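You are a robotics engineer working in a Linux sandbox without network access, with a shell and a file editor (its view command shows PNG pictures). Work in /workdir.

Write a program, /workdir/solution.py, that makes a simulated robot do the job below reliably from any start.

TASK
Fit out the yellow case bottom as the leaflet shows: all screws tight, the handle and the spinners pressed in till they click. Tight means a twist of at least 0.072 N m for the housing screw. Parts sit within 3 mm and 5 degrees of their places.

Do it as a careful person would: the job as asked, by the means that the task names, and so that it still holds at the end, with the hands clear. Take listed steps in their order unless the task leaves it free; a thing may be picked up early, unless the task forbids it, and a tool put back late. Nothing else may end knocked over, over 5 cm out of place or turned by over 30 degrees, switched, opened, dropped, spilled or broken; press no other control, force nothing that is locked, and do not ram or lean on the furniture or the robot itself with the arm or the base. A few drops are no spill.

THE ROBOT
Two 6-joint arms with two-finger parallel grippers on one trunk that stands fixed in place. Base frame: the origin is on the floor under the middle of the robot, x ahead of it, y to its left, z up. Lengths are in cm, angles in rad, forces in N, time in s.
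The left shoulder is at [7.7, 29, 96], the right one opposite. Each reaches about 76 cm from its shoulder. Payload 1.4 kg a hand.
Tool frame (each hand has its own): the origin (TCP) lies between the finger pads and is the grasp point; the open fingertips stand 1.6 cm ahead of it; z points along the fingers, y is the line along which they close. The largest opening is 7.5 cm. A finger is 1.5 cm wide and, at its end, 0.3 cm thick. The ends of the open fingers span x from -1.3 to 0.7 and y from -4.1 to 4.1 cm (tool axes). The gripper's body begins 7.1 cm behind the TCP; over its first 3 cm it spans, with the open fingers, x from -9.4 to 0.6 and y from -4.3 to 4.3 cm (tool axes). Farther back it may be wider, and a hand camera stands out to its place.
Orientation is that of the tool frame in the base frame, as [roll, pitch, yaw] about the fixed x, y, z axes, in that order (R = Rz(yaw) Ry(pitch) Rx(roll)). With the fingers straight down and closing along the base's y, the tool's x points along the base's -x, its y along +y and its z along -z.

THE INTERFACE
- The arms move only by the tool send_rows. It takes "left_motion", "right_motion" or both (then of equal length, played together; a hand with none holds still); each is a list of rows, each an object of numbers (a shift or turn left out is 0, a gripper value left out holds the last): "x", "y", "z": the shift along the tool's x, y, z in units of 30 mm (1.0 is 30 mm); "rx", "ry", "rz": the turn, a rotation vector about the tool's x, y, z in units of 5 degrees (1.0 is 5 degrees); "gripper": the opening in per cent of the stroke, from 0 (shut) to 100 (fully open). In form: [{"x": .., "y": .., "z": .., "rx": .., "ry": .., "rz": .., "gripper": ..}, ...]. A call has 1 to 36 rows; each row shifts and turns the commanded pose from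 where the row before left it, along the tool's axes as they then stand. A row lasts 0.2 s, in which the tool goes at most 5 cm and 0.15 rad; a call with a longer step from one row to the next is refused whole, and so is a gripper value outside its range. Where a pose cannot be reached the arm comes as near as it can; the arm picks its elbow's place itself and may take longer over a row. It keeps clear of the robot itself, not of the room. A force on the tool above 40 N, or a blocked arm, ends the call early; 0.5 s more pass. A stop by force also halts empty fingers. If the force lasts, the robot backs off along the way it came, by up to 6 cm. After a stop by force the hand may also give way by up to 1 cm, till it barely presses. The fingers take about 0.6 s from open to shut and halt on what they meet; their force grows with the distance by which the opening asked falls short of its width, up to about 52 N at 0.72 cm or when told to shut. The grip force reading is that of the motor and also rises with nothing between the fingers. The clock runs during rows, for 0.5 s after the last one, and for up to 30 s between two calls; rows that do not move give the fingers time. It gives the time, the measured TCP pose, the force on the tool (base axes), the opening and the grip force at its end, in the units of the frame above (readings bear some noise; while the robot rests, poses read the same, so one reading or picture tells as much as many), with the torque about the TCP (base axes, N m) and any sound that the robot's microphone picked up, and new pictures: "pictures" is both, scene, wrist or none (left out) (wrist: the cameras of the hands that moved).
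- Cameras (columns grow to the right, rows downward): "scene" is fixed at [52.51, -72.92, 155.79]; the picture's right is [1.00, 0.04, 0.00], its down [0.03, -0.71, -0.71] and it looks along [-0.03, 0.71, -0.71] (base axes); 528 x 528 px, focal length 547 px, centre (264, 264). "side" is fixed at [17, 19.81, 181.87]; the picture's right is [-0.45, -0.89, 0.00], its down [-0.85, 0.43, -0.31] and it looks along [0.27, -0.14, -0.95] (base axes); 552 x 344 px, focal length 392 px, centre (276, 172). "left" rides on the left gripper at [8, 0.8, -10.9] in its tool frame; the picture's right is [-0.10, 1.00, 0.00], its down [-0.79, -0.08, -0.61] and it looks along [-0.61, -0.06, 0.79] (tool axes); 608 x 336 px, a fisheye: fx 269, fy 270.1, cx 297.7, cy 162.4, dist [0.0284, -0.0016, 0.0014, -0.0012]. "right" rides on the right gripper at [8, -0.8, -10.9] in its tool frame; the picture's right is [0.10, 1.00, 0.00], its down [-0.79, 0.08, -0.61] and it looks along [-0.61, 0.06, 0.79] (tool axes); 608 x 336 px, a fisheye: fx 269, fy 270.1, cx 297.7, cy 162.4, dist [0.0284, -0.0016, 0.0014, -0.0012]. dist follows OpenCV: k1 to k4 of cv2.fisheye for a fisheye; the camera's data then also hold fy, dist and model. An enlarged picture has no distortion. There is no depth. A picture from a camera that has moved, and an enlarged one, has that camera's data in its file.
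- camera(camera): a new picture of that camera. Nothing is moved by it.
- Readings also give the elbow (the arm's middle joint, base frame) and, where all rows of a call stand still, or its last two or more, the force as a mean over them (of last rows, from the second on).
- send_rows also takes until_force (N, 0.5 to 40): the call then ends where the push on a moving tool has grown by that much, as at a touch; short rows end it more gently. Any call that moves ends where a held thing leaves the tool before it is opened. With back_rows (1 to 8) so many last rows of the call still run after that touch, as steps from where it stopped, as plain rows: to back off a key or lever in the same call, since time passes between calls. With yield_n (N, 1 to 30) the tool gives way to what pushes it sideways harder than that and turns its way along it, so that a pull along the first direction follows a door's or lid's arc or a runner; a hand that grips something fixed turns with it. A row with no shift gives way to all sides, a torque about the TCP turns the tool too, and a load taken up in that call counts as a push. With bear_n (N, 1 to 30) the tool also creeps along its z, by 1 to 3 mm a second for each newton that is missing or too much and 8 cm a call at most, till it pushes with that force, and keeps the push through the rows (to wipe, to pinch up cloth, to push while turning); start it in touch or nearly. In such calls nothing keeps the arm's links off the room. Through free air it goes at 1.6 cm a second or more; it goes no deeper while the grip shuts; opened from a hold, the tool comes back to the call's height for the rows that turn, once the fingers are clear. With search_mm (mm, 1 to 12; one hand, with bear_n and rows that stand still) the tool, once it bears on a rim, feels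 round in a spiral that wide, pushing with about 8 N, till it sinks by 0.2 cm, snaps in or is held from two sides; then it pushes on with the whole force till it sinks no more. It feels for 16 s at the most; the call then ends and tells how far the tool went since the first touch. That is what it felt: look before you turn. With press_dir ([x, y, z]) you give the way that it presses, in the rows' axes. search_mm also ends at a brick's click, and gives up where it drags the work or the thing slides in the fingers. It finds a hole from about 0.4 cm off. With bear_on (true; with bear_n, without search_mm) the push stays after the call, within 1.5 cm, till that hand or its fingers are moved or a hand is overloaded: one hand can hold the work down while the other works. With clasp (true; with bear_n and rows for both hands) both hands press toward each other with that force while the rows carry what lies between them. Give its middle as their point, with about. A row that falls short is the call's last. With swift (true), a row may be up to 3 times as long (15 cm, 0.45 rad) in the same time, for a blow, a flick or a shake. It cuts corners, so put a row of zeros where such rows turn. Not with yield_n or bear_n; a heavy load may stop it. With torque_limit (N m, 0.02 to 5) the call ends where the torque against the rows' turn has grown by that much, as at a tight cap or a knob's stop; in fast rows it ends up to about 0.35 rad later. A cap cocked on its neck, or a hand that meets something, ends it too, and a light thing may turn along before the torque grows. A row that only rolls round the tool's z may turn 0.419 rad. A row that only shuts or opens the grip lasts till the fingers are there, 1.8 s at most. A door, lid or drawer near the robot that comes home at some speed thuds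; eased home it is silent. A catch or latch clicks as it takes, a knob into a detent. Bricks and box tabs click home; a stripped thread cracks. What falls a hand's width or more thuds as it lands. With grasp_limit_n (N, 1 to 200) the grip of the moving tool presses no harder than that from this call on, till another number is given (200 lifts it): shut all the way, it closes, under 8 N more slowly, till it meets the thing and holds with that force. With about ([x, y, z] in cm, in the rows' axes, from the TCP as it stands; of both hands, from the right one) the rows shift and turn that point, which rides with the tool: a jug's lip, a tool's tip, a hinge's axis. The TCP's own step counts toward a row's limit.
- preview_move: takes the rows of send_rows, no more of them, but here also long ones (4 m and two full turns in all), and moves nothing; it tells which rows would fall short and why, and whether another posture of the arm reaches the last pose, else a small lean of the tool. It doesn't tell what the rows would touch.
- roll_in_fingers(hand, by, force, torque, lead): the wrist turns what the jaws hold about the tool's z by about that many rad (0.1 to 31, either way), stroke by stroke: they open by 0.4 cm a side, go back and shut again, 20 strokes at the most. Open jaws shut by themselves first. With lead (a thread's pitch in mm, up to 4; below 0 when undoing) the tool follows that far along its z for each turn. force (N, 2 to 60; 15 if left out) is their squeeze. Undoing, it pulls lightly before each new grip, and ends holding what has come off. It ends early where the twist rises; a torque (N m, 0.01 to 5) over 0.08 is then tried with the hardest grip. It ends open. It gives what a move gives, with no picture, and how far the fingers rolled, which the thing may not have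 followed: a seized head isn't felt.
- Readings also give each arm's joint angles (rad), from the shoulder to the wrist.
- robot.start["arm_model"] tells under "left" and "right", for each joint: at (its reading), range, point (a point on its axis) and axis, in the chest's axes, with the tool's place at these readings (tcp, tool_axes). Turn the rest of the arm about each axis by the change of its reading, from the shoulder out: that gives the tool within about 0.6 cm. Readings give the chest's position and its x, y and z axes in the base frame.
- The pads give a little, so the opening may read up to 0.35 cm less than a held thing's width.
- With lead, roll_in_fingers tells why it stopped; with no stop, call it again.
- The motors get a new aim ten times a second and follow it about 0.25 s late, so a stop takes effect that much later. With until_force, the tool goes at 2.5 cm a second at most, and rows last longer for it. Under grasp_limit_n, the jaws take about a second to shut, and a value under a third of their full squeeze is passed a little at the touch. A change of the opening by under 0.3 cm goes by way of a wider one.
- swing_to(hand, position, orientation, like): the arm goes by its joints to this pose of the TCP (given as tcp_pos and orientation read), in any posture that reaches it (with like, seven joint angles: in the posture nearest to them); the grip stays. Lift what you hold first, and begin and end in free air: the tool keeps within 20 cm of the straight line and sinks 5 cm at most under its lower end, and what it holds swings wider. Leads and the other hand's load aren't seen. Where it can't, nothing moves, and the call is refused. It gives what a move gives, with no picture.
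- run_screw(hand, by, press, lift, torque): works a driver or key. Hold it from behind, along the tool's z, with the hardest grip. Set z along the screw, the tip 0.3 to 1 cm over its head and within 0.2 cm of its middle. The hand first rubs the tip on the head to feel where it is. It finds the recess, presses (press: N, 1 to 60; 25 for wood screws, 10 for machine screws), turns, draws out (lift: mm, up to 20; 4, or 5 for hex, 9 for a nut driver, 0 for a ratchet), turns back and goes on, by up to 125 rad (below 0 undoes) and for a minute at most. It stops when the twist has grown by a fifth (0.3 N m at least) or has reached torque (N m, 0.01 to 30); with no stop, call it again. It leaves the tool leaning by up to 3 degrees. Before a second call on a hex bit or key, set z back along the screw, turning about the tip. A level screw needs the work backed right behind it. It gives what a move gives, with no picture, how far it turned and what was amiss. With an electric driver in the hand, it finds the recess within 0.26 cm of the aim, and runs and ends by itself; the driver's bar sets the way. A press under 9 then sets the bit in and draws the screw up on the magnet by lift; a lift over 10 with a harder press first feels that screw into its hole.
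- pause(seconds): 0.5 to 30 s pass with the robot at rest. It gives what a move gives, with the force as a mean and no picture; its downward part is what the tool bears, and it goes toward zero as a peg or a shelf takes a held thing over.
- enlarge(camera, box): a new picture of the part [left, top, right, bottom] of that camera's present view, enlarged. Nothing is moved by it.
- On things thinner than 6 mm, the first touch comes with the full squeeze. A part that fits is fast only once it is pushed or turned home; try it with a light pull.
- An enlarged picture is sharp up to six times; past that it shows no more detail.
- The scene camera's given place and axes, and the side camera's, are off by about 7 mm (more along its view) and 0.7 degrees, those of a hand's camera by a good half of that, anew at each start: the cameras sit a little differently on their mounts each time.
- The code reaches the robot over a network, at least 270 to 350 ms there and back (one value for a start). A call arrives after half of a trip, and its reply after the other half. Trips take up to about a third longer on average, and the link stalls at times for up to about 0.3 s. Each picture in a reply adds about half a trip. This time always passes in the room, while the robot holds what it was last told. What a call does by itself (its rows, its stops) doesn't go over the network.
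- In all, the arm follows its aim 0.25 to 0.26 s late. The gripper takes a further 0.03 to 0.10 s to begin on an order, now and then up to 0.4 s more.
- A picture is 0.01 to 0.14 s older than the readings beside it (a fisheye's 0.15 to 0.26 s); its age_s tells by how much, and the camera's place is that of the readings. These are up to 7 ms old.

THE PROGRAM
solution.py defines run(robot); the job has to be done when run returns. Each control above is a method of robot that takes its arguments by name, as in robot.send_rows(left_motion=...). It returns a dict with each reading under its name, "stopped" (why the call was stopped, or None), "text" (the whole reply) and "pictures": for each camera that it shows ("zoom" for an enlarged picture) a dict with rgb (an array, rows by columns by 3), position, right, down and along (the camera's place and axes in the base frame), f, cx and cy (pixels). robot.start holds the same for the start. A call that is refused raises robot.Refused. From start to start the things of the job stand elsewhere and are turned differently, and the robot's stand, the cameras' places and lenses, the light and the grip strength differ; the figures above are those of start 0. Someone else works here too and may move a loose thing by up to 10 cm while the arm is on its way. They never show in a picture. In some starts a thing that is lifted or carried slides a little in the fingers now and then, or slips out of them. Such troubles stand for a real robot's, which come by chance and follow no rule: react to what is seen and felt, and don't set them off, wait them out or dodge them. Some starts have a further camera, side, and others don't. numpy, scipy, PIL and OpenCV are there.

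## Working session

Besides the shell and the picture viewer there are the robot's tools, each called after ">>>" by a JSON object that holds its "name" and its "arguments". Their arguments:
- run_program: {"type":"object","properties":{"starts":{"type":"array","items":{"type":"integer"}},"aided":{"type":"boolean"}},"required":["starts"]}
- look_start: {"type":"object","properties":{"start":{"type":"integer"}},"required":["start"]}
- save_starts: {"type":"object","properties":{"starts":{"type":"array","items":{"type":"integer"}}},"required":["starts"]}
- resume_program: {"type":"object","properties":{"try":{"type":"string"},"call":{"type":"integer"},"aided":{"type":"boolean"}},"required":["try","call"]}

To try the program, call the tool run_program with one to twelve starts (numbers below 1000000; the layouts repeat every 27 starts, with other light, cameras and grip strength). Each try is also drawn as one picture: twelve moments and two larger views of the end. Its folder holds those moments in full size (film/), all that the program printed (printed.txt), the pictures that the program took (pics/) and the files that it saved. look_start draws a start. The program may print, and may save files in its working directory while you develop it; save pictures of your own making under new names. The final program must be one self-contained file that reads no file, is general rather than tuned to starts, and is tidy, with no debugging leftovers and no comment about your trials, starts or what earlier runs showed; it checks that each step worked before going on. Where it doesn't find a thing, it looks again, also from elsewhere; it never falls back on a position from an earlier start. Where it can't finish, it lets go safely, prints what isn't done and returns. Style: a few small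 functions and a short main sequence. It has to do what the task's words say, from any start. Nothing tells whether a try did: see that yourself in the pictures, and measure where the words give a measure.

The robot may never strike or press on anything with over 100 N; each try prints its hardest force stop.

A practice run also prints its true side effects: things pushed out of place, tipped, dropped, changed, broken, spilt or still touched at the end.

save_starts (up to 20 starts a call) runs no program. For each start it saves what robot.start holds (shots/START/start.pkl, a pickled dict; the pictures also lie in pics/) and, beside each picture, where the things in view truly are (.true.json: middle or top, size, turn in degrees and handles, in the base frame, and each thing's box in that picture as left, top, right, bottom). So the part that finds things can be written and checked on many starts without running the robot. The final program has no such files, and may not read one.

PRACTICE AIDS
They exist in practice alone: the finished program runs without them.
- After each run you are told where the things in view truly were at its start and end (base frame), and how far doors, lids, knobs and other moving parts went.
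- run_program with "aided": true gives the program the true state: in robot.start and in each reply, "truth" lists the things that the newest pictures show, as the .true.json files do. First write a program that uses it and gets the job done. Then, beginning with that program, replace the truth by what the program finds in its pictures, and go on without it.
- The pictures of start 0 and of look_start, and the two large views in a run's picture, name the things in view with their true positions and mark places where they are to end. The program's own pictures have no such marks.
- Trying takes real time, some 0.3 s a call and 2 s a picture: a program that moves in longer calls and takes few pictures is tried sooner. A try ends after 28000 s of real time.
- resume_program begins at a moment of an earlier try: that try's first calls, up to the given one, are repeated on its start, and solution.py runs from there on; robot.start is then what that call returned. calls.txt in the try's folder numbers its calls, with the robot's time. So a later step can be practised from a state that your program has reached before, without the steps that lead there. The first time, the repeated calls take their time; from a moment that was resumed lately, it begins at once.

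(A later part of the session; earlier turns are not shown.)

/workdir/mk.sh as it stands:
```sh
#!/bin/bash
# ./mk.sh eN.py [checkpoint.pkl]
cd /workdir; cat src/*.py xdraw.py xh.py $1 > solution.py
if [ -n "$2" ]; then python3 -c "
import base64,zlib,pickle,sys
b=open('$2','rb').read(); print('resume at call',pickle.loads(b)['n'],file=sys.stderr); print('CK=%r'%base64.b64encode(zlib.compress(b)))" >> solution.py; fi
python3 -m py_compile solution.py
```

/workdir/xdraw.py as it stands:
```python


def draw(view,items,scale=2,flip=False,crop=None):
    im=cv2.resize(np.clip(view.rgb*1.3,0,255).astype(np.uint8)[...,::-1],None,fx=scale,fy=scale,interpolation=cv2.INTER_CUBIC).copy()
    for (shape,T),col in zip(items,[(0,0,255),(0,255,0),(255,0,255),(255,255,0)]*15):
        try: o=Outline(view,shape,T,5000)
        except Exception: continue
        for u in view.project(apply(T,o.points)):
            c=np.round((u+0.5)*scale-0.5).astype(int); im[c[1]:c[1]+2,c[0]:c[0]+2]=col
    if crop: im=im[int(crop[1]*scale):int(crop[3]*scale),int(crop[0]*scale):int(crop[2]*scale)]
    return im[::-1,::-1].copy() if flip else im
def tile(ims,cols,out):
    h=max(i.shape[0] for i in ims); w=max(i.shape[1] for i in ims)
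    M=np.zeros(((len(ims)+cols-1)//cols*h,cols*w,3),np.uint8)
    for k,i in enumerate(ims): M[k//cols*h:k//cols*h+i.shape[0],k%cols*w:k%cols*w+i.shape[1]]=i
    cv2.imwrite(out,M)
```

```bash
cd /workdir && cat src/f_plan.py src/g_act.py src/h_screw.py src/i_job.py
```

```text
# ---------------------------------------------------------------- planning how a part gets to its place

class Hold:
    """A way to hold a part: where the pads meet it, how far the fingers reach below that, their heading and gap."""

    def __init__(self, point, drop, heading, width, cost=0.0):
        self.point, self.drop, self.heading, self.width, self.cost = np.array(point), drop, heading * DEG, width, cost
        self.opening = min(WIDE, width + (1.5 if width > 1 else 0.8))

    def tool(self, tilt):
        """The tool's pose in the part's axes."""
        back = self.drop * np.tan(tilt)
        ahead = (min(self.drop / np.tan(tilt + 1e-6), 1.2 / np.cos(tilt) - back) - back) / 2
        return flat(*self.point, self.heading) @ hand((-ahead, 0, -self.drop), 0, tilt) @ pose((-0.6, 0, -1.6))


class Spot:
    """A place for a part: its pose in the axes of the thing that bears it, and how deep it goes in there."""

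    def __init__(self, base, local, depth=0.0):
        self.base, self.local, self.depth = base, local, depth

    @property
    def T(self):
        return self.local if self.base is None else self.base.T @ self.local


HOLDS = {"housing": [Hold((BORE_X, 0, 1.6), 0.75, k * 90, 4.5) for k in (-1, 1)] + [Hold((1.2, 0, 1.5), 0.7, k, 5.6, 0.3) for k in (0, 180)]
         + [Hold((BORE_X, -k * 1.7, 1.8), 0.6, k * 90, 4.5, 0.4) for k in (-1, 1)],
         "handle": [Hold((x, 0, 2.8), 1.0, 0, 2.4, -0.1 * x) for x in (0, -1.5, -3)],
         "screw": [Hold((0, 0, 0.2), 0.3, 0, 0.9)],
         "bush": [Hold((0, 0, 0.2), 0.4, 0, 2.6)],
         "spinner": [Hold((1.6, 0, 3.6), 2.0, k, 5.0) for k in (-90, 90)] + [Hold((1.0, 0, 3.8), 1.5, k, 4.3) for k in (0, 180)]}
LIKE_TURNS = {"housing": 1, "handle": 2, "screw": 18, "bush": 18, "spinner": 1}
TILTS = np.arange(0, 58, 3) * DEG


def strain(bench, arm, poses, rise, opening, without):
    """How awkward it is for an arm to rise from each tool pose; infinite where that is out of reach or too near anything."""
    outward = poses[:, :2, 3] - arm.chain.points[0][:2]
    askew = 1 - np.sum(unit(outward) * np.c_[poses[:, 1, 1], -poses[:, 0, 1]], axis=1)
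    wrist = np.linalg.norm(outward - 17 * poses[:, :2, 2], axis=1)
    costs, index = np.full(len(poses), np.inf), np.flatnonzero((askew < 1.4) & (wrist < 60))
    q, short = arm.chain.inverse(np.r_[poses[index], raised(poses[index], rise)], rounds=12, elbow=STRETCHED)
    q, short = q.reshape(2, -1, 6), short.reshape(2, -1).max(axis=0)
    margin, elbow = np.minimum(q - arm.chain.limits[0], arm.chain.limits[1] - q).min(axis=(0, 2)), q[..., 2].min(axis=0)
    ok = (short < 0.02) & (margin > 0.12) & (elbow > STRETCHED + 0.05)
    if ok.any():
        index = index[ok]
        ends, body = (bench.clearance(placed(poses[index], points), without) for points in hand_points(opening))
        cost = (np.arccos(-0.999999 * poses[index, 2, 2]) / 0.9) ** 4 + 0.18 / (elbow[ok] - 0.5) + 0.03 / margin[ok] + 0.1 * askew[index]
        costs[index] = np.where((ends > 0.02) & (body > 0.4), cost + 0.3 * (ends < 0.1) + 0.3 / np.maximum(body, 0.1) ** 2, np.inf)
    return costs


def reaches(bench, name, T, rise, without):
    """For each arm, hold and tilt: the least strain of having a part at T, and the like pose of the part that gives it."""
    turns = [T @ flat(yaw=2 * np.pi * k / LIKE_TURNS[name]) for k in range(LIKE_TURNS[name])]
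    table = {}
    for hold in HOLDS[name]:
        poses = np.array([turn @ tool for tool in map(hold.tool, TILTS) for turn in turns])
        focus = apply(T, hold.point) - hold.drop * UP
        lines = focus + unit(placed(poses, CAMERA[None]) - focus) * np.arange(0.8, 6, 0.5)[:, None]
        hidden = bench.clearance(lines, without) < 0.2
        for arm in bench.arms:
            costs = (strain(bench, arm, poses, rise, hold.opening, without) + hidden).reshape(len(TILTS), -1) + hold.cost
            table.update({(arm, hold, k): (row.min(), turns[row.argmin()]) for k, row in enumerate(costs) if row.min() < np.inf})
    return table


def hop_cost(start, end):
    """The cheapest way to carry a part between two poses in one grasp, given their tables of reaches."""
    return min(((1 + start[way][0] + end[way][0], way) for way in start if way in end), key=lambda pair: pair[0], default=(np.inf, None))


def plan(bench, parts, goal, stands):
    """The first hop of the cheapest way for one of the parts to the goal: part, arm, hold, tilt, spot, and both poses."""
    name, spots = parts[0].name, [goal] + stands
    parts = [part for part in parts if bench.bearers(part)[0].name == "case"][:1] or parts
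    tables = [reaches(bench, name, spot.T, goal.depth + 1, parts if len(parts) == 1 else []) for spot in spots]
    links = np.array([[hop_cost(start, end)[0] for end in tables] for start in tables])
    onward = np.r_[0, np.full(len(stands), np.inf)]
    for _ in range(4):
        onward = np.minimum(onward, (links + onward).min(axis=1))
    best = (np.inf,)
    for part in parts:
        start = reaches(bench, name, part.T, goal.depth + 1, [part])
        for spot, table, rest in zip(spots, tables, onward):
            cost, way = hop_cost(start, table)
            if cost + rest < best[0]:
                best = (cost + rest, part, way, start[way][1], spot, table[way][1])
    if best[0] == np.inf:
        raise Trouble(f"no way to bring a {name} to its place")
    _, part, (arm, hold, k), start, spot, end = best
    part.local = part.local @ inv(part.T) @ start if part.base else None
    part.T = start
    log('plan', name, part.T[:3, 3], '->', end[:3, 3], 'goal' if spot is goal else 'stand', arm.side, 'tilt', TILTS[k] / DEG,  #L
        'headings', wrap(yaw_of(start) + hold.heading) / DEG, wrap(yaw_of(end) + hold.heading) / DEG, 'cost %.2f' % best[0])  #L
    return part, arm, hold, TILTS[k], spot, inv(spot.T) @ end


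# ---------------------------------------------------------------- picking and placing

SQUEEZE = {"housing": 40, "handle": 50, "screw": 30, "bush": 40, "spinner": 50}
AIM = {"housing": 0.1, "handle": 0.08, "screw": 0.06, "bush": 0.07, "spinner": 0.07}


class Astray(Trouble):
    """A thing isn't where it was thought to be."""

    def __init__(self, thing):
        super().__init__(f"the {thing.name} isn't where it was")
        self.thing = thing


def slack(thing, again):
    """How far a thing may be from where it is expected, once what it sits on has been measured."""
    if thing.base is None:
        return loose(0.2, 0.6, 0.12, 0.25) if again else loose(0.5, 1.5 if thing.name == "case" else 3, 0.3, 0.4)
    if thing.name == "screw" and thing.base.name == "housing":
        return loose(0.04, 1, 0.2, 0.3 if thing.fitted else 3)
    if thing.fitted:
        return loose(0.12, 1.5, 0.03, 0.3)
    return loose(0.3, 3, 0.03, 0.3) if thing.base.name == "case" else loose(0.12, 3, 0.1, 1 + (thing.name == "spinner"))


def sight(bench, arm, thing, point, again=False):
    """Measure afresh where a thing is, and all that it sits on, in pictures round a point."""
    root, *upper = bench.bearers(thing)
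    view = bench.look(arm, point, 7)
    whole = joined([(other.shape, inv(root.T) @ other.T) for other in [root] + bench.riders(root)]) if "rack" in root.name else None
    T, match, _ = bench.measure(view, root, root.T if again else bench.upright(root), slack(root, again), 0.65 if root.name == "case" else 0.75, whole)
    if match < 0.45:
        raise Astray(root)
    bench.put(root, T)
    for other in upper:
        if other.name == "screw":
            view = bench.look(arm, point, 4)
        T, match, _ = bench.measure(view, other, other.base.T @ other.local, slack(other, again), 0.6)
        if match > (0.45 if other.name == "housing" else 0.25):
            bench.put(other, T)
        elif not other.fitted:
            raise Astray(other)
    return view


def sight_held(bench, arm, view=None):
    """Measure how the held part lies between the pads."""
    part, small = arm.held, arm.held.name == "screw"
    if small or view is None:
        middle = apply(arm.pose @ arm.grip, (part.shape.low + part.shape.high) / 2)
        view = bench.look(arm, middle, max(3.5, 0.8 * np.max(part.shape.high - part.shape.low)))
    view.gripper = gripper(arm.pose, arm.width + 0.15)
    turns, axes, T = np.array([6, 4, 6] if small else [1, 3, 1]) * DEG, np.kron(np.eye(2), arm.pose[:3, :3]), arm.pose @ arm.grip
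    found = bench.measure(view, part, T, axes @ np.diag([0.13, 0.08, 0.13, *turns]), 0.6)
    if found[1] < (0.4 if part.name in ("screw", "bush") else 0.55):
        slid = min(0.7, part.shape.high[2] / 4)
        found = max(found, bench.measure(view, part, raised(T, -slid), axes @ np.diag([slid, 0.08, slid, *turns * (1, 3, 1)]), 0.62),
                    key=lambda result: result[1])
    log('    held', part.name, 'change', gap(T, found[0]) * [1, 1, 1, 57, 57, 57], 'w', arm.width)  #L
    if found[1] > 0.3:
        part.T, arm.grip = found[0], inv(arm.pose) @ found[0]


def headroom(part, hold):
    """How far the hand has to rise for its fingers to clear a part that it has let go."""
    return part.shape.high[2] - hold.point[2] + hold.drop + 1


def peck(arm, T, within, beyond, weights=np.eye(2)):
    """From just above, come down on T and so much beyond, if nothing is in the way."""
    line = arm.fall_line()[0]
    arm.settle(nudged(T, np.r_[-0.9 * line, 0, 0, 0]), within, weights @ np.c_[np.eye(2), line[:2]])
    arm.lower(T[2, 3] - beyond)


def pick(bench, arm, part, hold, tilt):
    def grasp():
        return part.T @ hold.tool(tilt)
    bench.travel(arm, raised(grasp(), headroom(part, hold) + 1.5), hold.opening + 1)
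    sight(bench, arm, part, apply(part.T, hold.point))
    arm.glide(raised(grasp(), max(1.3, headroom(part, hold) - 1)))
    sight(bench, arm, part, apply(part.T, hold.point), again=True)
    peck(arm, grasp(), AIM[part.name], 0, np.diag([0.4, 1]) @ (part.T @ flat(yaw=hold.heading))[:2, :2].T)
    log('   at part', gap(grasp(), arm.pose) * [1, 1, 1, 57, 57, 57])  #L
    arm.set_fingers(0, 7)
    arm.set_fingers(0, SQUEEZE[part.name])
    log('   closed', arm.width, gap(grasp(), arm.pose) * [1, 1, 1, 57, 57, 57], arm.reply[arm.side + '_grip_force'])  #L
    if abs(arm.width - hold.width + 0.1) > 0.35:
        arm.set_fingers(hold.opening)
        raise Trouble(f"the {part.name} isn't between the fingers")
    middle = apply(inv(arm.pose) @ part.T, hold.point)
    arm.held, arm.grip, part.base = part, pose((0, -middle[1], 0)) @ inv(arm.pose) @ part.T, None
    arm.lift(2.5)
    sight_held(bench, arm)


def enter(bench, arm, spot, turn):
    """Start the held part into a spot; gives the tool pose that seats it."""
    def seat():
        return spot.T @ turn @ inv(arm.grip)

    def entered():
        log('   entered?', gap(seat(), arm.pose) * [1, 1, 1, 57, 57, 57], 'depth', spot.depth)  #L
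        return not spot.depth or arm.pose[2, 3] < seat()[2, 3] + spot.depth - 0.22
    bench.travel(arm, raised(seat(), spot.depth + 3))
    arm.clicks = 0
    sight_held(bench, arm, sight(bench, arm, spot.base, spot.T[:3, 3]) if spot.base else None)
    for _ in range(6):
        if spot.depth:
            arm.glide(raised(seat(), spot.depth + 1.1))
            sight_held(bench, arm, sight(bench, arm, spot.base, spot.T[:3, 3], again=True))
        peck(arm, raised(seat(), spot.depth), AIM[arm.held.name] if spot.depth else 0.3, 0.4)
        if not entered():
            arm.bear(arm.pose, [(0, 0, -2.5)] * 6, spot.T[:3, 3], 0.7)
        if entered():
            return seat()
        arm.lift(0.8)
    raise Trouble(f"the {arm.held.name} doesn't go in")


def press(arm, seat, at, most):
    """Push toward the seat, harder whenever that brings nothing, up to so many newtons or till it clicks."""
    force = 3
    for _ in range(14):
        before = arm.pose[2, 3]
        arm.bear(raised(seat, before - seat[2, 3] - 0.2), [(0, 0, -force)] * 5, at, 0.7)
        log('   press %.0f N: over seat %.2f' % (force, arm.pose[2, 3] - seat[2, 3]), 'clicks', arm.clicks)  #L
        if before - arm.pose[2, 3] < 0.15:
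            if force >= most or arm.clicks:
                break
            force = min(most, force + 4)
    arm.bear(arm.pose, [(0, 0, -1)] * 5, at, 0.8)


def release(arm, spot, turn, hold):
    part, T = arm.held, spot.T @ turn
    if not spot.depth:
        off = inv(T) @ arm.pose @ arm.grip
        T = T @ flat(*off[:2, 3], 0, yaw_of(off))
    arm.held, part.T, part.base, part.local = None, T, spot.base, inv(spot.base.T) @ T if spot.base else None
    arm.set_fingers(hold.opening)
    arm.lift(headroom(part, hold))


# ---------------------------------------------------------------- turning a screw home

PINCH = Hold((0, 0, 0.3), 0.2, 0, 0.9)
PITCH, FIRM_TWIST = 0.08, 0.14


def longest_stroke(bench, screw):
    """The arm, the tool pose at heading 0 and the headings that give the longest stroke round a screw."""
    headings, hole, strokes = np.arange(150, -151, -5) * DEG, apply(screw.base.T, (HOLE_X, 0, FLANGE)), []
    poses = np.array([flat(*hole, heading) @ PINCH.tool(tilt) for tilt in TILTS for heading in headings])
    for arm in bench.arms:
        costs = strain(bench, arm, poses, 0.5, PINCH.opening, [screw]).reshape(len(TILTS), -1)
        for tilt, row in zip(TILTS, costs):
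            for first, end in np.flatnonzero(np.diff(np.r_[0, row < np.inf, 0])).reshape(-1, 2):
                strokes.append((np.log(min(end - first, 25)) - row[first:end].mean(), arm, PINCH.tool(tilt), headings[first:end][:25]))
    if not strokes:
        raise Trouble("a screw is out of reach")
    return max(strokes, key=lambda stroke: stroke[0])[1:]


def turn_screw(arm, axis, angle, force, slowly):
    """Pinch the head and turn it clockwise, pushing with a force. Gives the twist (N m) that the joints bear at the end."""
    start, steps = arm.pose, 1 + int(angle / (0.06 if slowly else 0.11))
    axis = axis - start[:3, 1] * ((axis - start[:3, 3]) @ start[:3, 1])
    poses = np.array([flat(*axis, -a) @ flat(*-axis) @ start for a in np.linspace(0, angle, steps + 1)])
    arm.play([arm.aim, *arm.leading(poses, force, axis)], 0, grasp_limit_n=40 if slowly else 20)
    before, last = arm.aims(poses[-2:])
    log('    turn t%.0f' % CLOCK[0], gap(poses[-1], arm.pose) * DD, 'lag', ((last - arm.q) * 1000).round(), 'dq', (last - before) * steps / angle, 'F', arm.force, 'M', arm.reply[arm.side + '_ft_torque'], 'w', arm.width, 'q2 %.2f' % arm.q[2])  #L
    return ((last - arm.q) * STIFFNESS / 100) @ (last - before) * steps / angle


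def tighten(bench, screw):
    """Run a screw down by strokes of the fingers, and go on with a hard pinch till the twist stays high."""
    housing, (arm, tool, headings) = screw.base, longest_stroke(bench, screw)
    angle, home, twists, bias, placed = headings[0] - headings[-1], housing.T[:3, 3], [], np.zeros(3), False
    log('tighten', arm.side, 'tilt', np.arccos(-tool[2, 2]) / DEG, headings[[0, -1]] / DEG)  #L

    def hole():
        return apply(housing.T, (HOLE_X, 0, FLANGE))

    def at(heading, height):
        return flat(*hole() + (height + max(0, rise - 0.4)) * UP, heading) @ tool

    def look(again):
        sight(bench, arm, screw, hole(), again)
        screw.local = flat(HOLE_X, 0, (inv(housing.T) @ screw.T)[2, 3])
        log('  screw gap %.2f' % (screw.local[2, 3] - FLANGE), 'hole in tool', apply(inv(arm.pose), hole()), 'creep', housing.T[:3, 3] - home)  #L
        return screw.local[2, 3] - FLANGE
    rise = screw.local[2, 3] - FLANGE
    for stroke in range(int(12 * 2 * np.pi / angle)):
        if not placed:
            bench.travel(arm, at(headings[0], 2.5), 1.4)
            rise = look(False)
            peck(arm, at(headings[0], 0), 0.1, 0.2)
        elif stroke % 3 == 0:
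            rise = look(True)
        homing = np.clip(1.5 * (home - housing.T[:3, 3]), -2, 2) * (1, 1, 0)
        try:
            twist = turn_screw(arm, hole(), angle, homing - (8 if rise < 0.03 else 5) * UP, rise < 0.03)
            placed = arm.width > 0.6
        except Trouble:
            placed = False
        if placed and rise < 0.03:
            twists.append(twist)
        log('  stroke', stroke, 'rise %.2f' % rise, 'twist %.2f' % twist, placed)  #L
        if not placed or len(twists) >= 3 and min(twists[-2:]) > FIRM_TWIST < np.mean(twists[-3:]):
            arm.set_fingers(1.4)
            arm.lift(2.5)
            if placed:
                return
        else:
            poses = [at(heading, 0.3) for heading in np.linspace(headings[-1], headings[0], 2 + int(angle / 0.11))]
            poses = flat(*bias) @ np.array(poses + [at(headings[0], 0), at(headings[0], -0.2)])
            arm.play([arm.aim, *arm.leading(np.array([arm.pose, *poses]))], 1.4)
            miss = gap(arm.pose, at(headings[0], 0))[:3]
            bias = np.clip(bias + 0.4 * miss * (1, 1, 0), -0.4, 0.4)
            log('    back t%.0f' % CLOCK[0], 'miss', miss, 'bias', bias, 'F', arm.force, 'q2 %.2f' % arm.q[2])  #L
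            if np.linalg.norm(miss) > 0.4:
                arm.lift(1)
                placed = False
    raise Trouble("a screw doesn't get tight")


# ---------------------------------------------------------------- the job

PRESS = {"housing": 6, "screw": 6, "handle": 19, "bush": 3, "spinner": 19}
FINGERTIPS = Hold((0, 0, 0), 0, 0, 0)


def stands(bench, name):
    """Free places where a part can be set down on its way, to be taken anew or by the other arm."""
    case, turns = bench.named("case")[0], np.arange(0, 360, 30) * DEG
    if name == "screw":
        return [Spot(housing, flat(HOLE_X, 0, 1.14), FLANGE) for housing in bench.named("housing") if not bench.riders(housing)]
    if name == "spinner":
        return [Spot(bush, flat(z=0.7, yaw=yaw), 1.5) for bush in bench.named("bush") for yaw in turns
                if not any(spinner.fitted for spinner in bench.riders(bush))]
    if name == "bush":
        return [Spot(case, flat(x, -6, DECK + 1.2)) for x in (-3, 3)]
    return [Spot(case, flat(0, -5.5, DECK, yaw)) for yaw in (turns if name == "housing" else [0])]


def push_home(arm, bush, tilt):
    """Push a bush the last bit into its housing with the fingertips."""
    bush.local = flat(BORE_X, 0, BLOCK)
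    T, bush.T = bush.T @ flat(z=0.1) @ FINGERTIPS.tool(tilt), bush.base.T @ bush.local
    arm.set_fingers(1.6)
    peck(arm, T, 0.2, 0.6)
    press(arm, T, bush.T[:3, 3], 11)
    arm.lift(2)


def draw_nearer(bench, arm, housing):
    """Drag a housing that lies far out toward the arm, with the fingertips pressed on it."""
    inward = unit((arm.chain.points[0] - housing.T[:3, 3]) * (1, 1, 0))
    points = np.vstack([box((-2.7, -1.9), (-1.8, 0, 1.8), (FLANGE,)), box((1.0, 1.9), (-1.2, 1.2), (BLOCK,))])
    tools = [flat(yaw=np.arctan2(-inward[1], -inward[0])) @ FINGERTIPS.tool(tilt) for tilt in TILTS]
    poses = np.array([flat(*point) @ tool for point in apply(housing.T, points) for tool in tools])
    touch = inv(housing.T) @ poses[strain(bench, arm, raised(poses, 0.2), 0, 0.6, []).argmin()]
    bench.travel(arm, raised(housing.T @ touch, 4), 0.6)
    sight(bench, arm, housing, housing.T[:3, 3])
    peck(arm, housing.T @ touch, 0.25, 0.5)
    log('draw nearer', housing.T[:3, 3], touch[:3, 3], gap(housing.T @ touch, arm.pose) * DD, 'q2', arm.q[2])  #L
    poses = np.array([flat(*inward * way) @ arm.pose for way in np.linspace(0, 8, 17)])
    arm.play(arm.leading(poses, -6 * UP))
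    log('   drawn', gap(poses[-1], arm.pose) * DD, arm.force)  #L
    arm.lift(3)
    bench.put(housing, flat(*inward * 8) @ housing.T)
    find_again(bench, housing)


def hop(bench, name, goal):
    """Take a part one grasp nearer to the goal; gives the part once it is there."""
    parts = [part for part in bench.named(name) if not part.fitted]
    distance, part, arm = min(((np.linalg.norm(part.T[:2, 3] - arm.chain.points[0][:2]), part, arm) for part in parts for arm in bench.arms),
                              key=lambda option: option[0])
    if name == "housing" and distance > 65:
        return draw_nearer(bench, arm, part)
    part, arm, hold, tilt, spot, turn = plan(bench, parts, goal, stands(bench, name))
    checkpoint(bench, f'{name}{bench.robot.n}')  #L
    pick(bench, arm, part, hold, tilt)
    seat = enter(bench, arm, spot, turn)
    if spot is goal:
        press(arm, seat, spot.T[:3, 3], PRESS[name])
        log('  SEATED', name, 'over seat %.2f' % (arm.pose[2, 3] - seat[2, 3]), 'clicks', arm.clicks)  #L
    elif spot.depth:
        arm.lower(seat[2, 3] + 0.25)
        log('  STAGED', name, 'over seat %.2f' % (arm.pose[2, 3] - seat[2, 3]), 'clicks', arm.clicks)  #L
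    release(arm, spot, turn, hold)
    snap(bench, arm, spot.T[:3, 3], 7, f'put{bench.robot.n}_{name}'); truth_of(bench, part)  #L
    if spot is goal:
        if name == "bush":
            push_home(arm, part, tilt)
        part.fitted = True
        return part


def find_again(bench, thing):
    """Look round for a thing that has been moved or has fallen."""
    last, case = thing.T[:3, 3], bench.named("case")[0]
    arm = bench.left if last[1] > 0 else bench.right
    shape = joined([(other.shape, inv(thing.T) @ other.T) for other in [thing] + bench.riders(thing)])
    for offset in ((0, 0), (-8, 8), (8, 8), (-8, -8), (8, -8)):
        middle = np.r_[last[:2] + offset, bench.table]
        bench.travel(arm, bench.viewpoint(arm, middle, 32), None if arm.held else WIDE)
        view = bench.look(arm)
        snap(bench, arm, middle, 16, f'lost{bench.robot.n}')  #L
        for base, height in ((None, 0), (case, DECK))[:1 if thing is case else 2]:
            for T in spot(bench, view, shape, middle, 16, 1, [thing] + bench.riders(thing) + [case] * bool(base), flat(z=bench.table + height)):
                bench.put(thing, T)
                bench.put(thing, raised(bench.upright(thing), height))
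                thing.base, thing.local = base, inv(case.T) @ thing.T
                return
    raise Trouble(f"the {thing.name} is not to be found")


def install(bench, name, goal):
    for _ in range(8):
        try:
            part = hop(bench, name, goal)
            if part:
                return part
        except Trouble as trouble:
            log('TROUBLE', trouble); checkpoint(bench, f'trouble{bench.robot.n}')  #L
            lost = trouble.thing if isinstance(trouble, Astray) else None
            for arm in bench.arms:
                if arm.held and arm.width < 0.4:
                    arm.held.T = arm.pose @ arm.grip
                    lost, arm.held = arm.held, None
                elif arm.held:
                    raise
            if lost:
                find_again(bench, lost)
    raise Trouble(f"a {name} could not be fitted")


def fit_out(bench):
    case = find_case(bench)
    calibrate(bench, case)
    survey(bench)
    housings = [install(bench, "housing", Spot(case, POCKETS[k], 0.4)) for k in (2, 3, 0, 1)]
    for housing in housings:
        screw = install(bench, "screw", Spot(housing, flat(HOLE_X, 0, 1.14), FLANGE))
        checkpoint(bench, f'tighten{bench.robot.n}')  #L
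        tighten(bench, screw)
    install(bench, "handle", Spot(case, flat(z=DECK), 0.9))
    bushes = [install(bench, "bush", Spot(housing, flat(BORE_X, 0, BLOCK + 0.3), 0.9)) for housing in housings]
    for bush in bushes:
        install(bench, "spinner", Spot(bush, flat(z=0.4), 1.8))
    for arm in bench.arms:
        bench.park(arm)
```

```bash
cd /workdir && ./mk.sh e20.py
```

```text
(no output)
```

>>> {"name": "run_program", "arguments": {"starts": [0,2,4,7,9,13], "aided": true}}

```text
start 0: the program ran to its end; ended at 1914 s after 718 calls; force stops 0; side effects: cb screw2 is still touched; picture: runs/033_start0/film.png
truly, at the start (base frame, cm): case bottom middle [54.6, 3.3, 76.6], turned -92.0 degrees; swivel bush middle [46.1, -20.1, 75.2], turned -87.0 degrees; swivel bush middle [46.3, -24.1, 75.2], turned -87.0 degrees; wheel housing middle [50.6, 28.9, 75.1], turned -95.0 degrees; wheel housing middle [49.1, 40.1, 75.1], turned 83.0 degrees; swivel bush middle [46.5, -28.1, 75.2], turned -87.0 degrees; wheel housing middle [61.0, 26.5, 75.1], turned -86.0 degrees; swivel bush middle [46.8, -32.1, 75.2], turned -87.0 degrees; wheel housing middle [66.4, 37.5, 75.1], turned 74.0 degrees; housing screw middle [36.6, -26.3, 75.2], turned -73.0 degrees; twin spinner middle [59.4, -24.4, 78.3], turned -121.0 degrees; housing screw middle [37.7, -30.1, 75.2], turned -73.0 degrees; twin spinner middle [54.7, -32.1, 78.3], turned -121.0 degrees; housing screw middle [38.9, -33.9, 75.2], turned -73.0 degrees; twin spinner middle [67.1, -29.1, 78.3], turned -121.0 degrees; housing screw middle [40.0, -37.8, 75.2], turned -73.0 degrees
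truly, at the end (base frame, cm): case bottom middle [50.0, 4.2, 76.6], turned -119.0 degrees; swivel bush middle [46.1, -20.1, 75.2], turned -87.0 degrees; swivel bush middle [46.3, -24.1, 75.2], turned -87.0 degrees; wheel housing middle [49.8, -9.2, 79.9], turned -119.0 degrees; wheel housing middle [61.2, 11.6, 79.9], turned 61.0 degrees; swivel bush middle [46.5, -28.1, 75.2], turned -87.0 degrees; wheel housing middle [39.0, -3.3, 79.9], turned -119.0 degrees; swivel bush middle [46.8, -32.1, 75.2], turned -87.0 degrees; wheel housing middle [50.3, 17.4, 79.9], turned 61.0 degrees; housing screw middle [60.0, 9.4, 78.9], turned 41.0 degrees; twin spinner middle [59.4, -24.4, 78.3], turned -121.0 degrees; housing screw middle [38.7, -30.8, 75.5], turned -155.0 degrees; twin spinner middle [54.7, -32.1, 78.3], turned -121.0 degrees; housing screw middle [59.2, -6.1, 84.0], turned -35.0 degrees; twin spinner middle [67.1, -29.1, 78.3], turned -121.0 degrees; housing screw middle [49.1, 15.4, 78.9], turned 157.0 degrees

start 2: the program ran to its end; ended at 204 s after 88 calls; force stops 0; side effects: cb housing2 is still touched; picture: runs/033_start2/film.png
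truly, at the start (base frame, cm): case bottom middle [56.5, 3.6, 76.6], turned -90.0 degrees; swivel bush middle [46.0, -17.5, 75.2], turned -92.0 degrees; swivel bush middle [45.8, -21.5, 75.2], turned -92.0 degrees; wheel housing middle [50.7, 28.7, 75.1], turned -88.0 degrees; wheel housing middle [51.7, 39.4, 75.1], turned 94.0 degrees; swivel bush middle [45.7, -25.5, 75.2], turned -92.0 degrees; wheel housing middle [64.1, 30.8, 75.1], turned -101.0 degrees; swivel bush middle [45.5, -29.5, 75.2], turned -92.0 degrees; wheel housing middle [75.4, 35.3, 75.1], turned 61.0 degrees; twin spinner middle [55.9, -29.4, 78.3], turned -97.0 degrees; twin spinner middle [54.8, -38.3, 78.3], turned -97.0 degrees; housing screw middle [37.2, -23.1, 75.2], turned -99.0 degrees; twin spinner middle [64.9, -30.6, 78.3], turned -97.0 degrees; housing screw middle [36.6, -27.1, 75.2], turned -99.0 degrees; twin spinner middle [63.7, -39.5, 78.3], turned -97.0 degrees; grab handle middle [39.9, 27.6, 75.6], turned -116.0 degrees
truly, at the end (base frame, cm): case bottom middle [56.5, 3.6, 76.6], turned -90.0 degrees; swivel bush middle [46.0, -17.5, 75.2], turned -92.0 degrees; swivel bush middle [45.8, -21.5, 75.2], turned -92.0 degrees; wheel housing middle [50.7, 28.8, 89.1], turned -88.0 degrees; wheel housing middle [62.7, 15.4, 79.9], turned 90.0 degrees; swivel bush middle [45.7, -25.5, 75.2], turned -92.0 degrees; wheel housing middle [64.1, 30.8, 75.1], turned -101.0 degrees; swivel bush middle [45.5, -29.5, 75.2], turned -92.0 degrees; wheel housing middle [75.4, 35.3, 75.1], turned 61.0 degrees; housing screw middle [38.5, -15.2, 75.2], turned -99.0 degrees; twin spinner middle [55.9, -29.4, 78.3], turned -97.0 degrees; housing screw middle [37.9, -19.2, 75.2],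 turned -99.0 degrees; twin spinner middle [54.8, -38.3, 78.3], turned -97.0 degrees; housing screw middle [37.2, -23.1, 75.2], turned -99.0 degrees; twin spinner middle [64.9, -30.6, 78.3], turned -97.0 degrees; twin spinner middle [63.7, -39.5, 78.3], turned -97.0 degrees

start 4: the program ran to its end; ended at 1530 s after 607 calls; force stops 1, the hardest at 40 N; side effects: cb screw2 is still touched; picture: runs/033_start4/film.png
truly, at the start (base frame, cm): case bottom middle [56.1, 3.3, 76.6], turned -93.0 degrees; swivel bush middle [47.8, -18.7, 75.2], turned -91.0 degrees; swivel bush middle [47.7, -22.7, 75.2], turned -91.0 degrees; wheel housing middle [50.0, 30.6, 75.1], turned -120.0 degrees; wheel housing middle [54.3, 41.8, 75.1], turned 105.0 degrees; swivel bush middle [47.6, -26.7, 75.2], turned -91.0 degrees; wheel housing middle [59.8, 26.6, 75.1], turned -93.0 degrees; swivel bush middle [47.5, -30.7, 75.2], turned -91.0 degrees; wheel housing middle [68.6, 37.4, 75.1], turned 113.0 degrees; housing screw middle [40.3, -24.7, 75.2], turned -101.0 degrees; twin spinner middle [53.7, -26.3, 78.3], turned -83.0 degrees; housing screw middle [39.5, -28.6, 75.2], turned -101.0 degrees; twin spinner middle [54.7, -35.3, 78.3], turned -83.0 degrees; housing screw middle [38.8, -32.5, 75.2], turned -101.0 degrees; twin spinner middle [62.6, -25.3, 78.3], turned -83.0 degrees; housing screw middle [38.0, -36.4, 75.2], turned -101.0 degrees
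truly, at the end (base frame, cm): case bottom middle [58.7, 3.5, 76.6], turned -95.0 degrees; swivel bush middle [47.8, -18.7, 75.2], turned -91.0 degrees; swivel bush middle [47.7, -22.7, 75.2], turned -91.0 degrees; wheel housing middle [53.6, 15.8, 79.9], turned 85.0 degrees; wheel housing middle [65.8, 14.8, 79.9], turned 85.0 degrees; swivel bush middle [47.6, -26.7, 75.2], turned -91.0 degrees; wheel housing middle [63.8, -8.8, 79.9], turned -95.0 degrees; swivel bush middle [47.5, -30.7, 75.2], turned -91.0 degrees; wheel housing middle [51.5, -7.7, 79.9], turned -95.0 degrees; housing screw middle [65.7, 12.3, 78.9], turned 146.0 degrees; twin spinner middle [53.7, -26.3, 78.3], turned -83.0 degrees; housing screw middle [39.7, -28.7, 75.2], turned -100.0 degrees; twin spinner middle [54.7, -35.3, 78.3], turned -83.0 degrees; housing screw middle [62.4, -5.5, 83.8], turned -112.0 degrees; twin spinner middle [62.6, -25.3, 78.3], turned -83.0 degrees; housing screw middle [53.3, 13.4, 79.0], turned -116.0 degrees

start 7: the program ran to its end; ended at 2918 s after 1186 calls; force stops 2, the hardest at 40 N; side effects: none; picture: runs/033_start7/film.png
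truly, at the start (base frame, cm): case bottom middle [56.7, 4.1, 76.6], turned -94.0 degrees; swivel bush middle [47.0, -21.3, 75.2], turned -85.0 degrees; swivel bush middle [47.3, -25.3, 75.2], turned -85.0 degrees; wheel housing middle [53.6, 28.4, 75.1], turned -96.0 degrees; wheel housing middle [51.9, 39.5, 75.1], turned 92.0 degrees; swivel bush middle [47.6, -29.3, 75.2], turned -85.0 degrees; wheel housing middle [63.9, 30.8, 75.1], turned -83.0 degrees; swivel bush middle [47.9, -33.3, 75.2], turned -85.0 degrees; wheel housing middle [76.6, 33.6, 75.1], turned 126.0 degrees; twin spinner middle [57.0, -28.3, 78.3], turned -104.0 degrees; twin spinner middle [54.7, -37.0, 78.3], turned -104.0 degrees; twin spinner middle [65.7, -30.6, 78.3], turned -104.0 degrees; twin spinner middle [63.4, -39.3, 78.3], turned -104.0 degrees; grab handle middle [44.0, 29.8, 75.6], turned -80.0 degrees; cross screwdriver middle [41.5, 2.5, 75.5], turned -89.0 degrees; screw rack middle [40.1, -29.2, 74.6], turned -82.0 degrees
truly, at the end (base frame, cm): case bottom middle [56.6, 4.0, 76.6], turned -95.0 degrees; swivel bush middle [63.9, 16.8, 80.6], turned -54.0 degrees; swivel bush middle [51.5, 17.8, 80.6], turned -14.0 degrees; wheel housing middle [51.4, 16.3, 79.9], turned 85.0 degrees; wheel housing middle [63.8, 15.3, 79.9], turned 85.0 degrees; swivel bush middle [61.8, -9.7, 80.6], turned -49.0 degrees; wheel housing middle [61.9, -8.2, 79.9], turned -95.0 degrees; swivel bush middle [48.2, -33.4, 75.2], turned -85.0 degrees; wheel housing middle [76.2, 33.9, 75.1], turned 128.0 degrees; housing screw middle [63.6, 12.9, 78.9], turned 111.0 degrees; twin spinner middle [64.0, 18.1, 83.6], turned 85.0 degrees; housing screw middle [62.1, -5.8, 78.9], turned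 159.0 degrees; twin spinner middle [51.6, 19.1, 83.6], turned 86.0 degrees; twin spinner middle [65.7, -30.6, 78.3], turned -104.0 degrees; housing screw middle [51.2, 13.9, 78.9], turned 69.0 degrees; twin spinner middle [61.7, -11.0, 83.6], turned -95.0 degrees

start 9: the program ran to its end; ended at 1911 s after 743 calls; force stops 0; side effects: cb screw1 is still touched; picture: runs/033_start9/film.png
truly, at the start (base frame, cm): case bottom middle [54.6, -9.5, 76.6], turned -95.0 degrees; swivel bush middle [49.9, -31.5, 75.2], turned -84.0 degrees; swivel bush middle [50.3, -35.5, 75.2], turned -84.0 degrees; wheel housing middle [50.9, 17.1, 75.1], turned -103.0 degrees; wheel housing middle [48.7, 27.2, 75.1], turned 101.0 degrees; swivel bush middle [50.7, -39.5, 75.2], turned -84.0 degrees; wheel housing middle [62.1, 15.2, 75.1], turned -120.0 degrees; swivel bush middle [51.1, -43.5, 75.2], turned -84.0 degrees; wheel housing middle [58.5, 28.8, 75.1], turned 102.0 degrees; twin spinner middle [57.1, -36.1, 78.3], turned -92.0 degrees; twin spinner middle [56.8, -45.1, 78.3], turned -92.0 degrees; twin spinner middle [66.1, -36.4, 78.3], turned -92.0 degrees; twin spinner middle [65.8, -45.4, 78.3], turned -92.0 degrees; grab handle middle [38.1, 15.5, 75.6], turned -99.0 degrees; screw rack middle [37.1, -41.5, 74.6], turned -99.0 degrees; cross screwdriver middle [38.5, -7.3, 75.5], turned -91.0 degrees
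truly, at the end (base frame, cm): case bottom middle [67.5, 22.6, 76.6], turned -48.0 degrees; swivel bush middle [49.9, -31.5, 75.2], turned -84.0 degrees; swivel bush middle [50.3, -35.5, 75.2], turned -84.0 degrees; wheel housing middle [80.0, 17.8, 79.9], turned -48.0 degrees; wheel housing middle [64.3, 35.6, 79.9], turned 131.0 degrees; swivel bush middle [50.7, -39.5, 75.2], turned -84.0 degrees; wheel housing middle [70.8, 9.6, 79.9], turned -48.0 degrees; swivel bush middle [51.1, -43.5, 75.2], turned -84.0 degrees; wheel housing middle [55.1, 27.3, 79.9], turned 131.0 degrees; twin spinner middle [57.1, -36.1, 78.3], turned -92.0 degrees; housing screw middle [61.5, -18.0, 84.2], turned -77.0 degrees; twin spinner middle [56.8, -45.1, 78.3], turned -92.0 degrees; twin spinner middle [66.1, -36.4, 78.3], turned -92.0 degrees; housing screw middle [66.0, 33.8, 78.9], turned -167.0 degrees; twin spinner middle [65.8, -45.4, 78.3], turned -92.0 degrees; grab handle middle [38.1, 15.5, 75.6], turned -99.0 degrees

start 13: the program ran to its end; ended at 4654 s after 2154 calls; force stops 0; side effects: none; picture: runs/033_start13/film.png
truly, at the start (base frame, cm): case bottom middle [55.7, 1.4, 76.6], turned -92.0 degrees; swivel bush middle [46.6, -19.5, 75.2], turned -88.0 degrees; swivel bush middle [46.7, -23.5, 75.2], turned -88.0 degrees; wheel housing middle [54.9, 27.5, 75.1], turned -84.0 degrees; wheel housing middle [49.3, 38.5, 75.1], turned 126.0 degrees; swivel bush middle [46.8, -27.5, 75.2], turned -88.0 degrees; wheel housing middle [67.1, 28.6, 75.1], turned -89.0 degrees; swivel bush middle [46.9, -31.5, 75.2], turned -88.0 degrees; wheel housing middle [68.3, 37.8, 75.1], turned 92.0 degrees; housing screw middle [38.4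, -20.9, 75.2], turned -97.0 degrees; twin spinner middle [56.6, -21.9, 78.3], turned -112.0 degrees; housing screw middle [37.9, -24.9, 75.2], turned -97.0 degrees; twin spinner middle [53.3, -30.3, 78.3], turned -112.0 degrees; housing screw middle [37.5, -28.8, 75.2], turned -97.0 degrees; twin spinner middle [65.0, -25.3, 78.3], turned -112.0 degrees; housing screw middle [37.0, -32.8, 75.2], turned -97.0 degrees
truly, at the end (base frame, cm): case bottom middle [56.2, 0.9, 76.6], turned -93.0 degrees; swivel bush middle [46.6, -19.5, 75.2], turned -89.0 degrees; swivel bush middle [63.1, 13.8, 80.6], turned -74.0 degrees; wheel housing middle [61.8, -11.2, 79.9], turned -93.0 degrees; wheel housing middle [63.0, 12.3, 79.9], turned 87.0 degrees; swivel bush middle [46.8, -27.5, 75.2], turned -89.0 degrees; wheel housing middle [49.4, -10.6, 79.9], turned -93.0 degrees; swivel bush middle [46.9, -31.5, 75.2], turned -89.0 degrees; wheel housing middle [50.6, 13.0, 79.9], turned 87.0 degrees; housing screw middle [62.8, 10.0, 79.0], turned -129.0 degrees; twin spinner middle [56.6, -21.9, 78.3], turned -112.0 degrees; housing screw middle [43.1, -24.8, 74.3], turned -100.0 degrees; twin spinner middle [53.3, -30.3, 78.3], turned -112.0 degrees; twin spinner middle [65.0, -25.3, 78.3], turned -112.0 degrees; housing screw middle [50.5, 10.6, 78.9], turned -42.0 degrees; twin spinner middle [61.6, -33.6, 78.3], turned -112.0 degrees
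```

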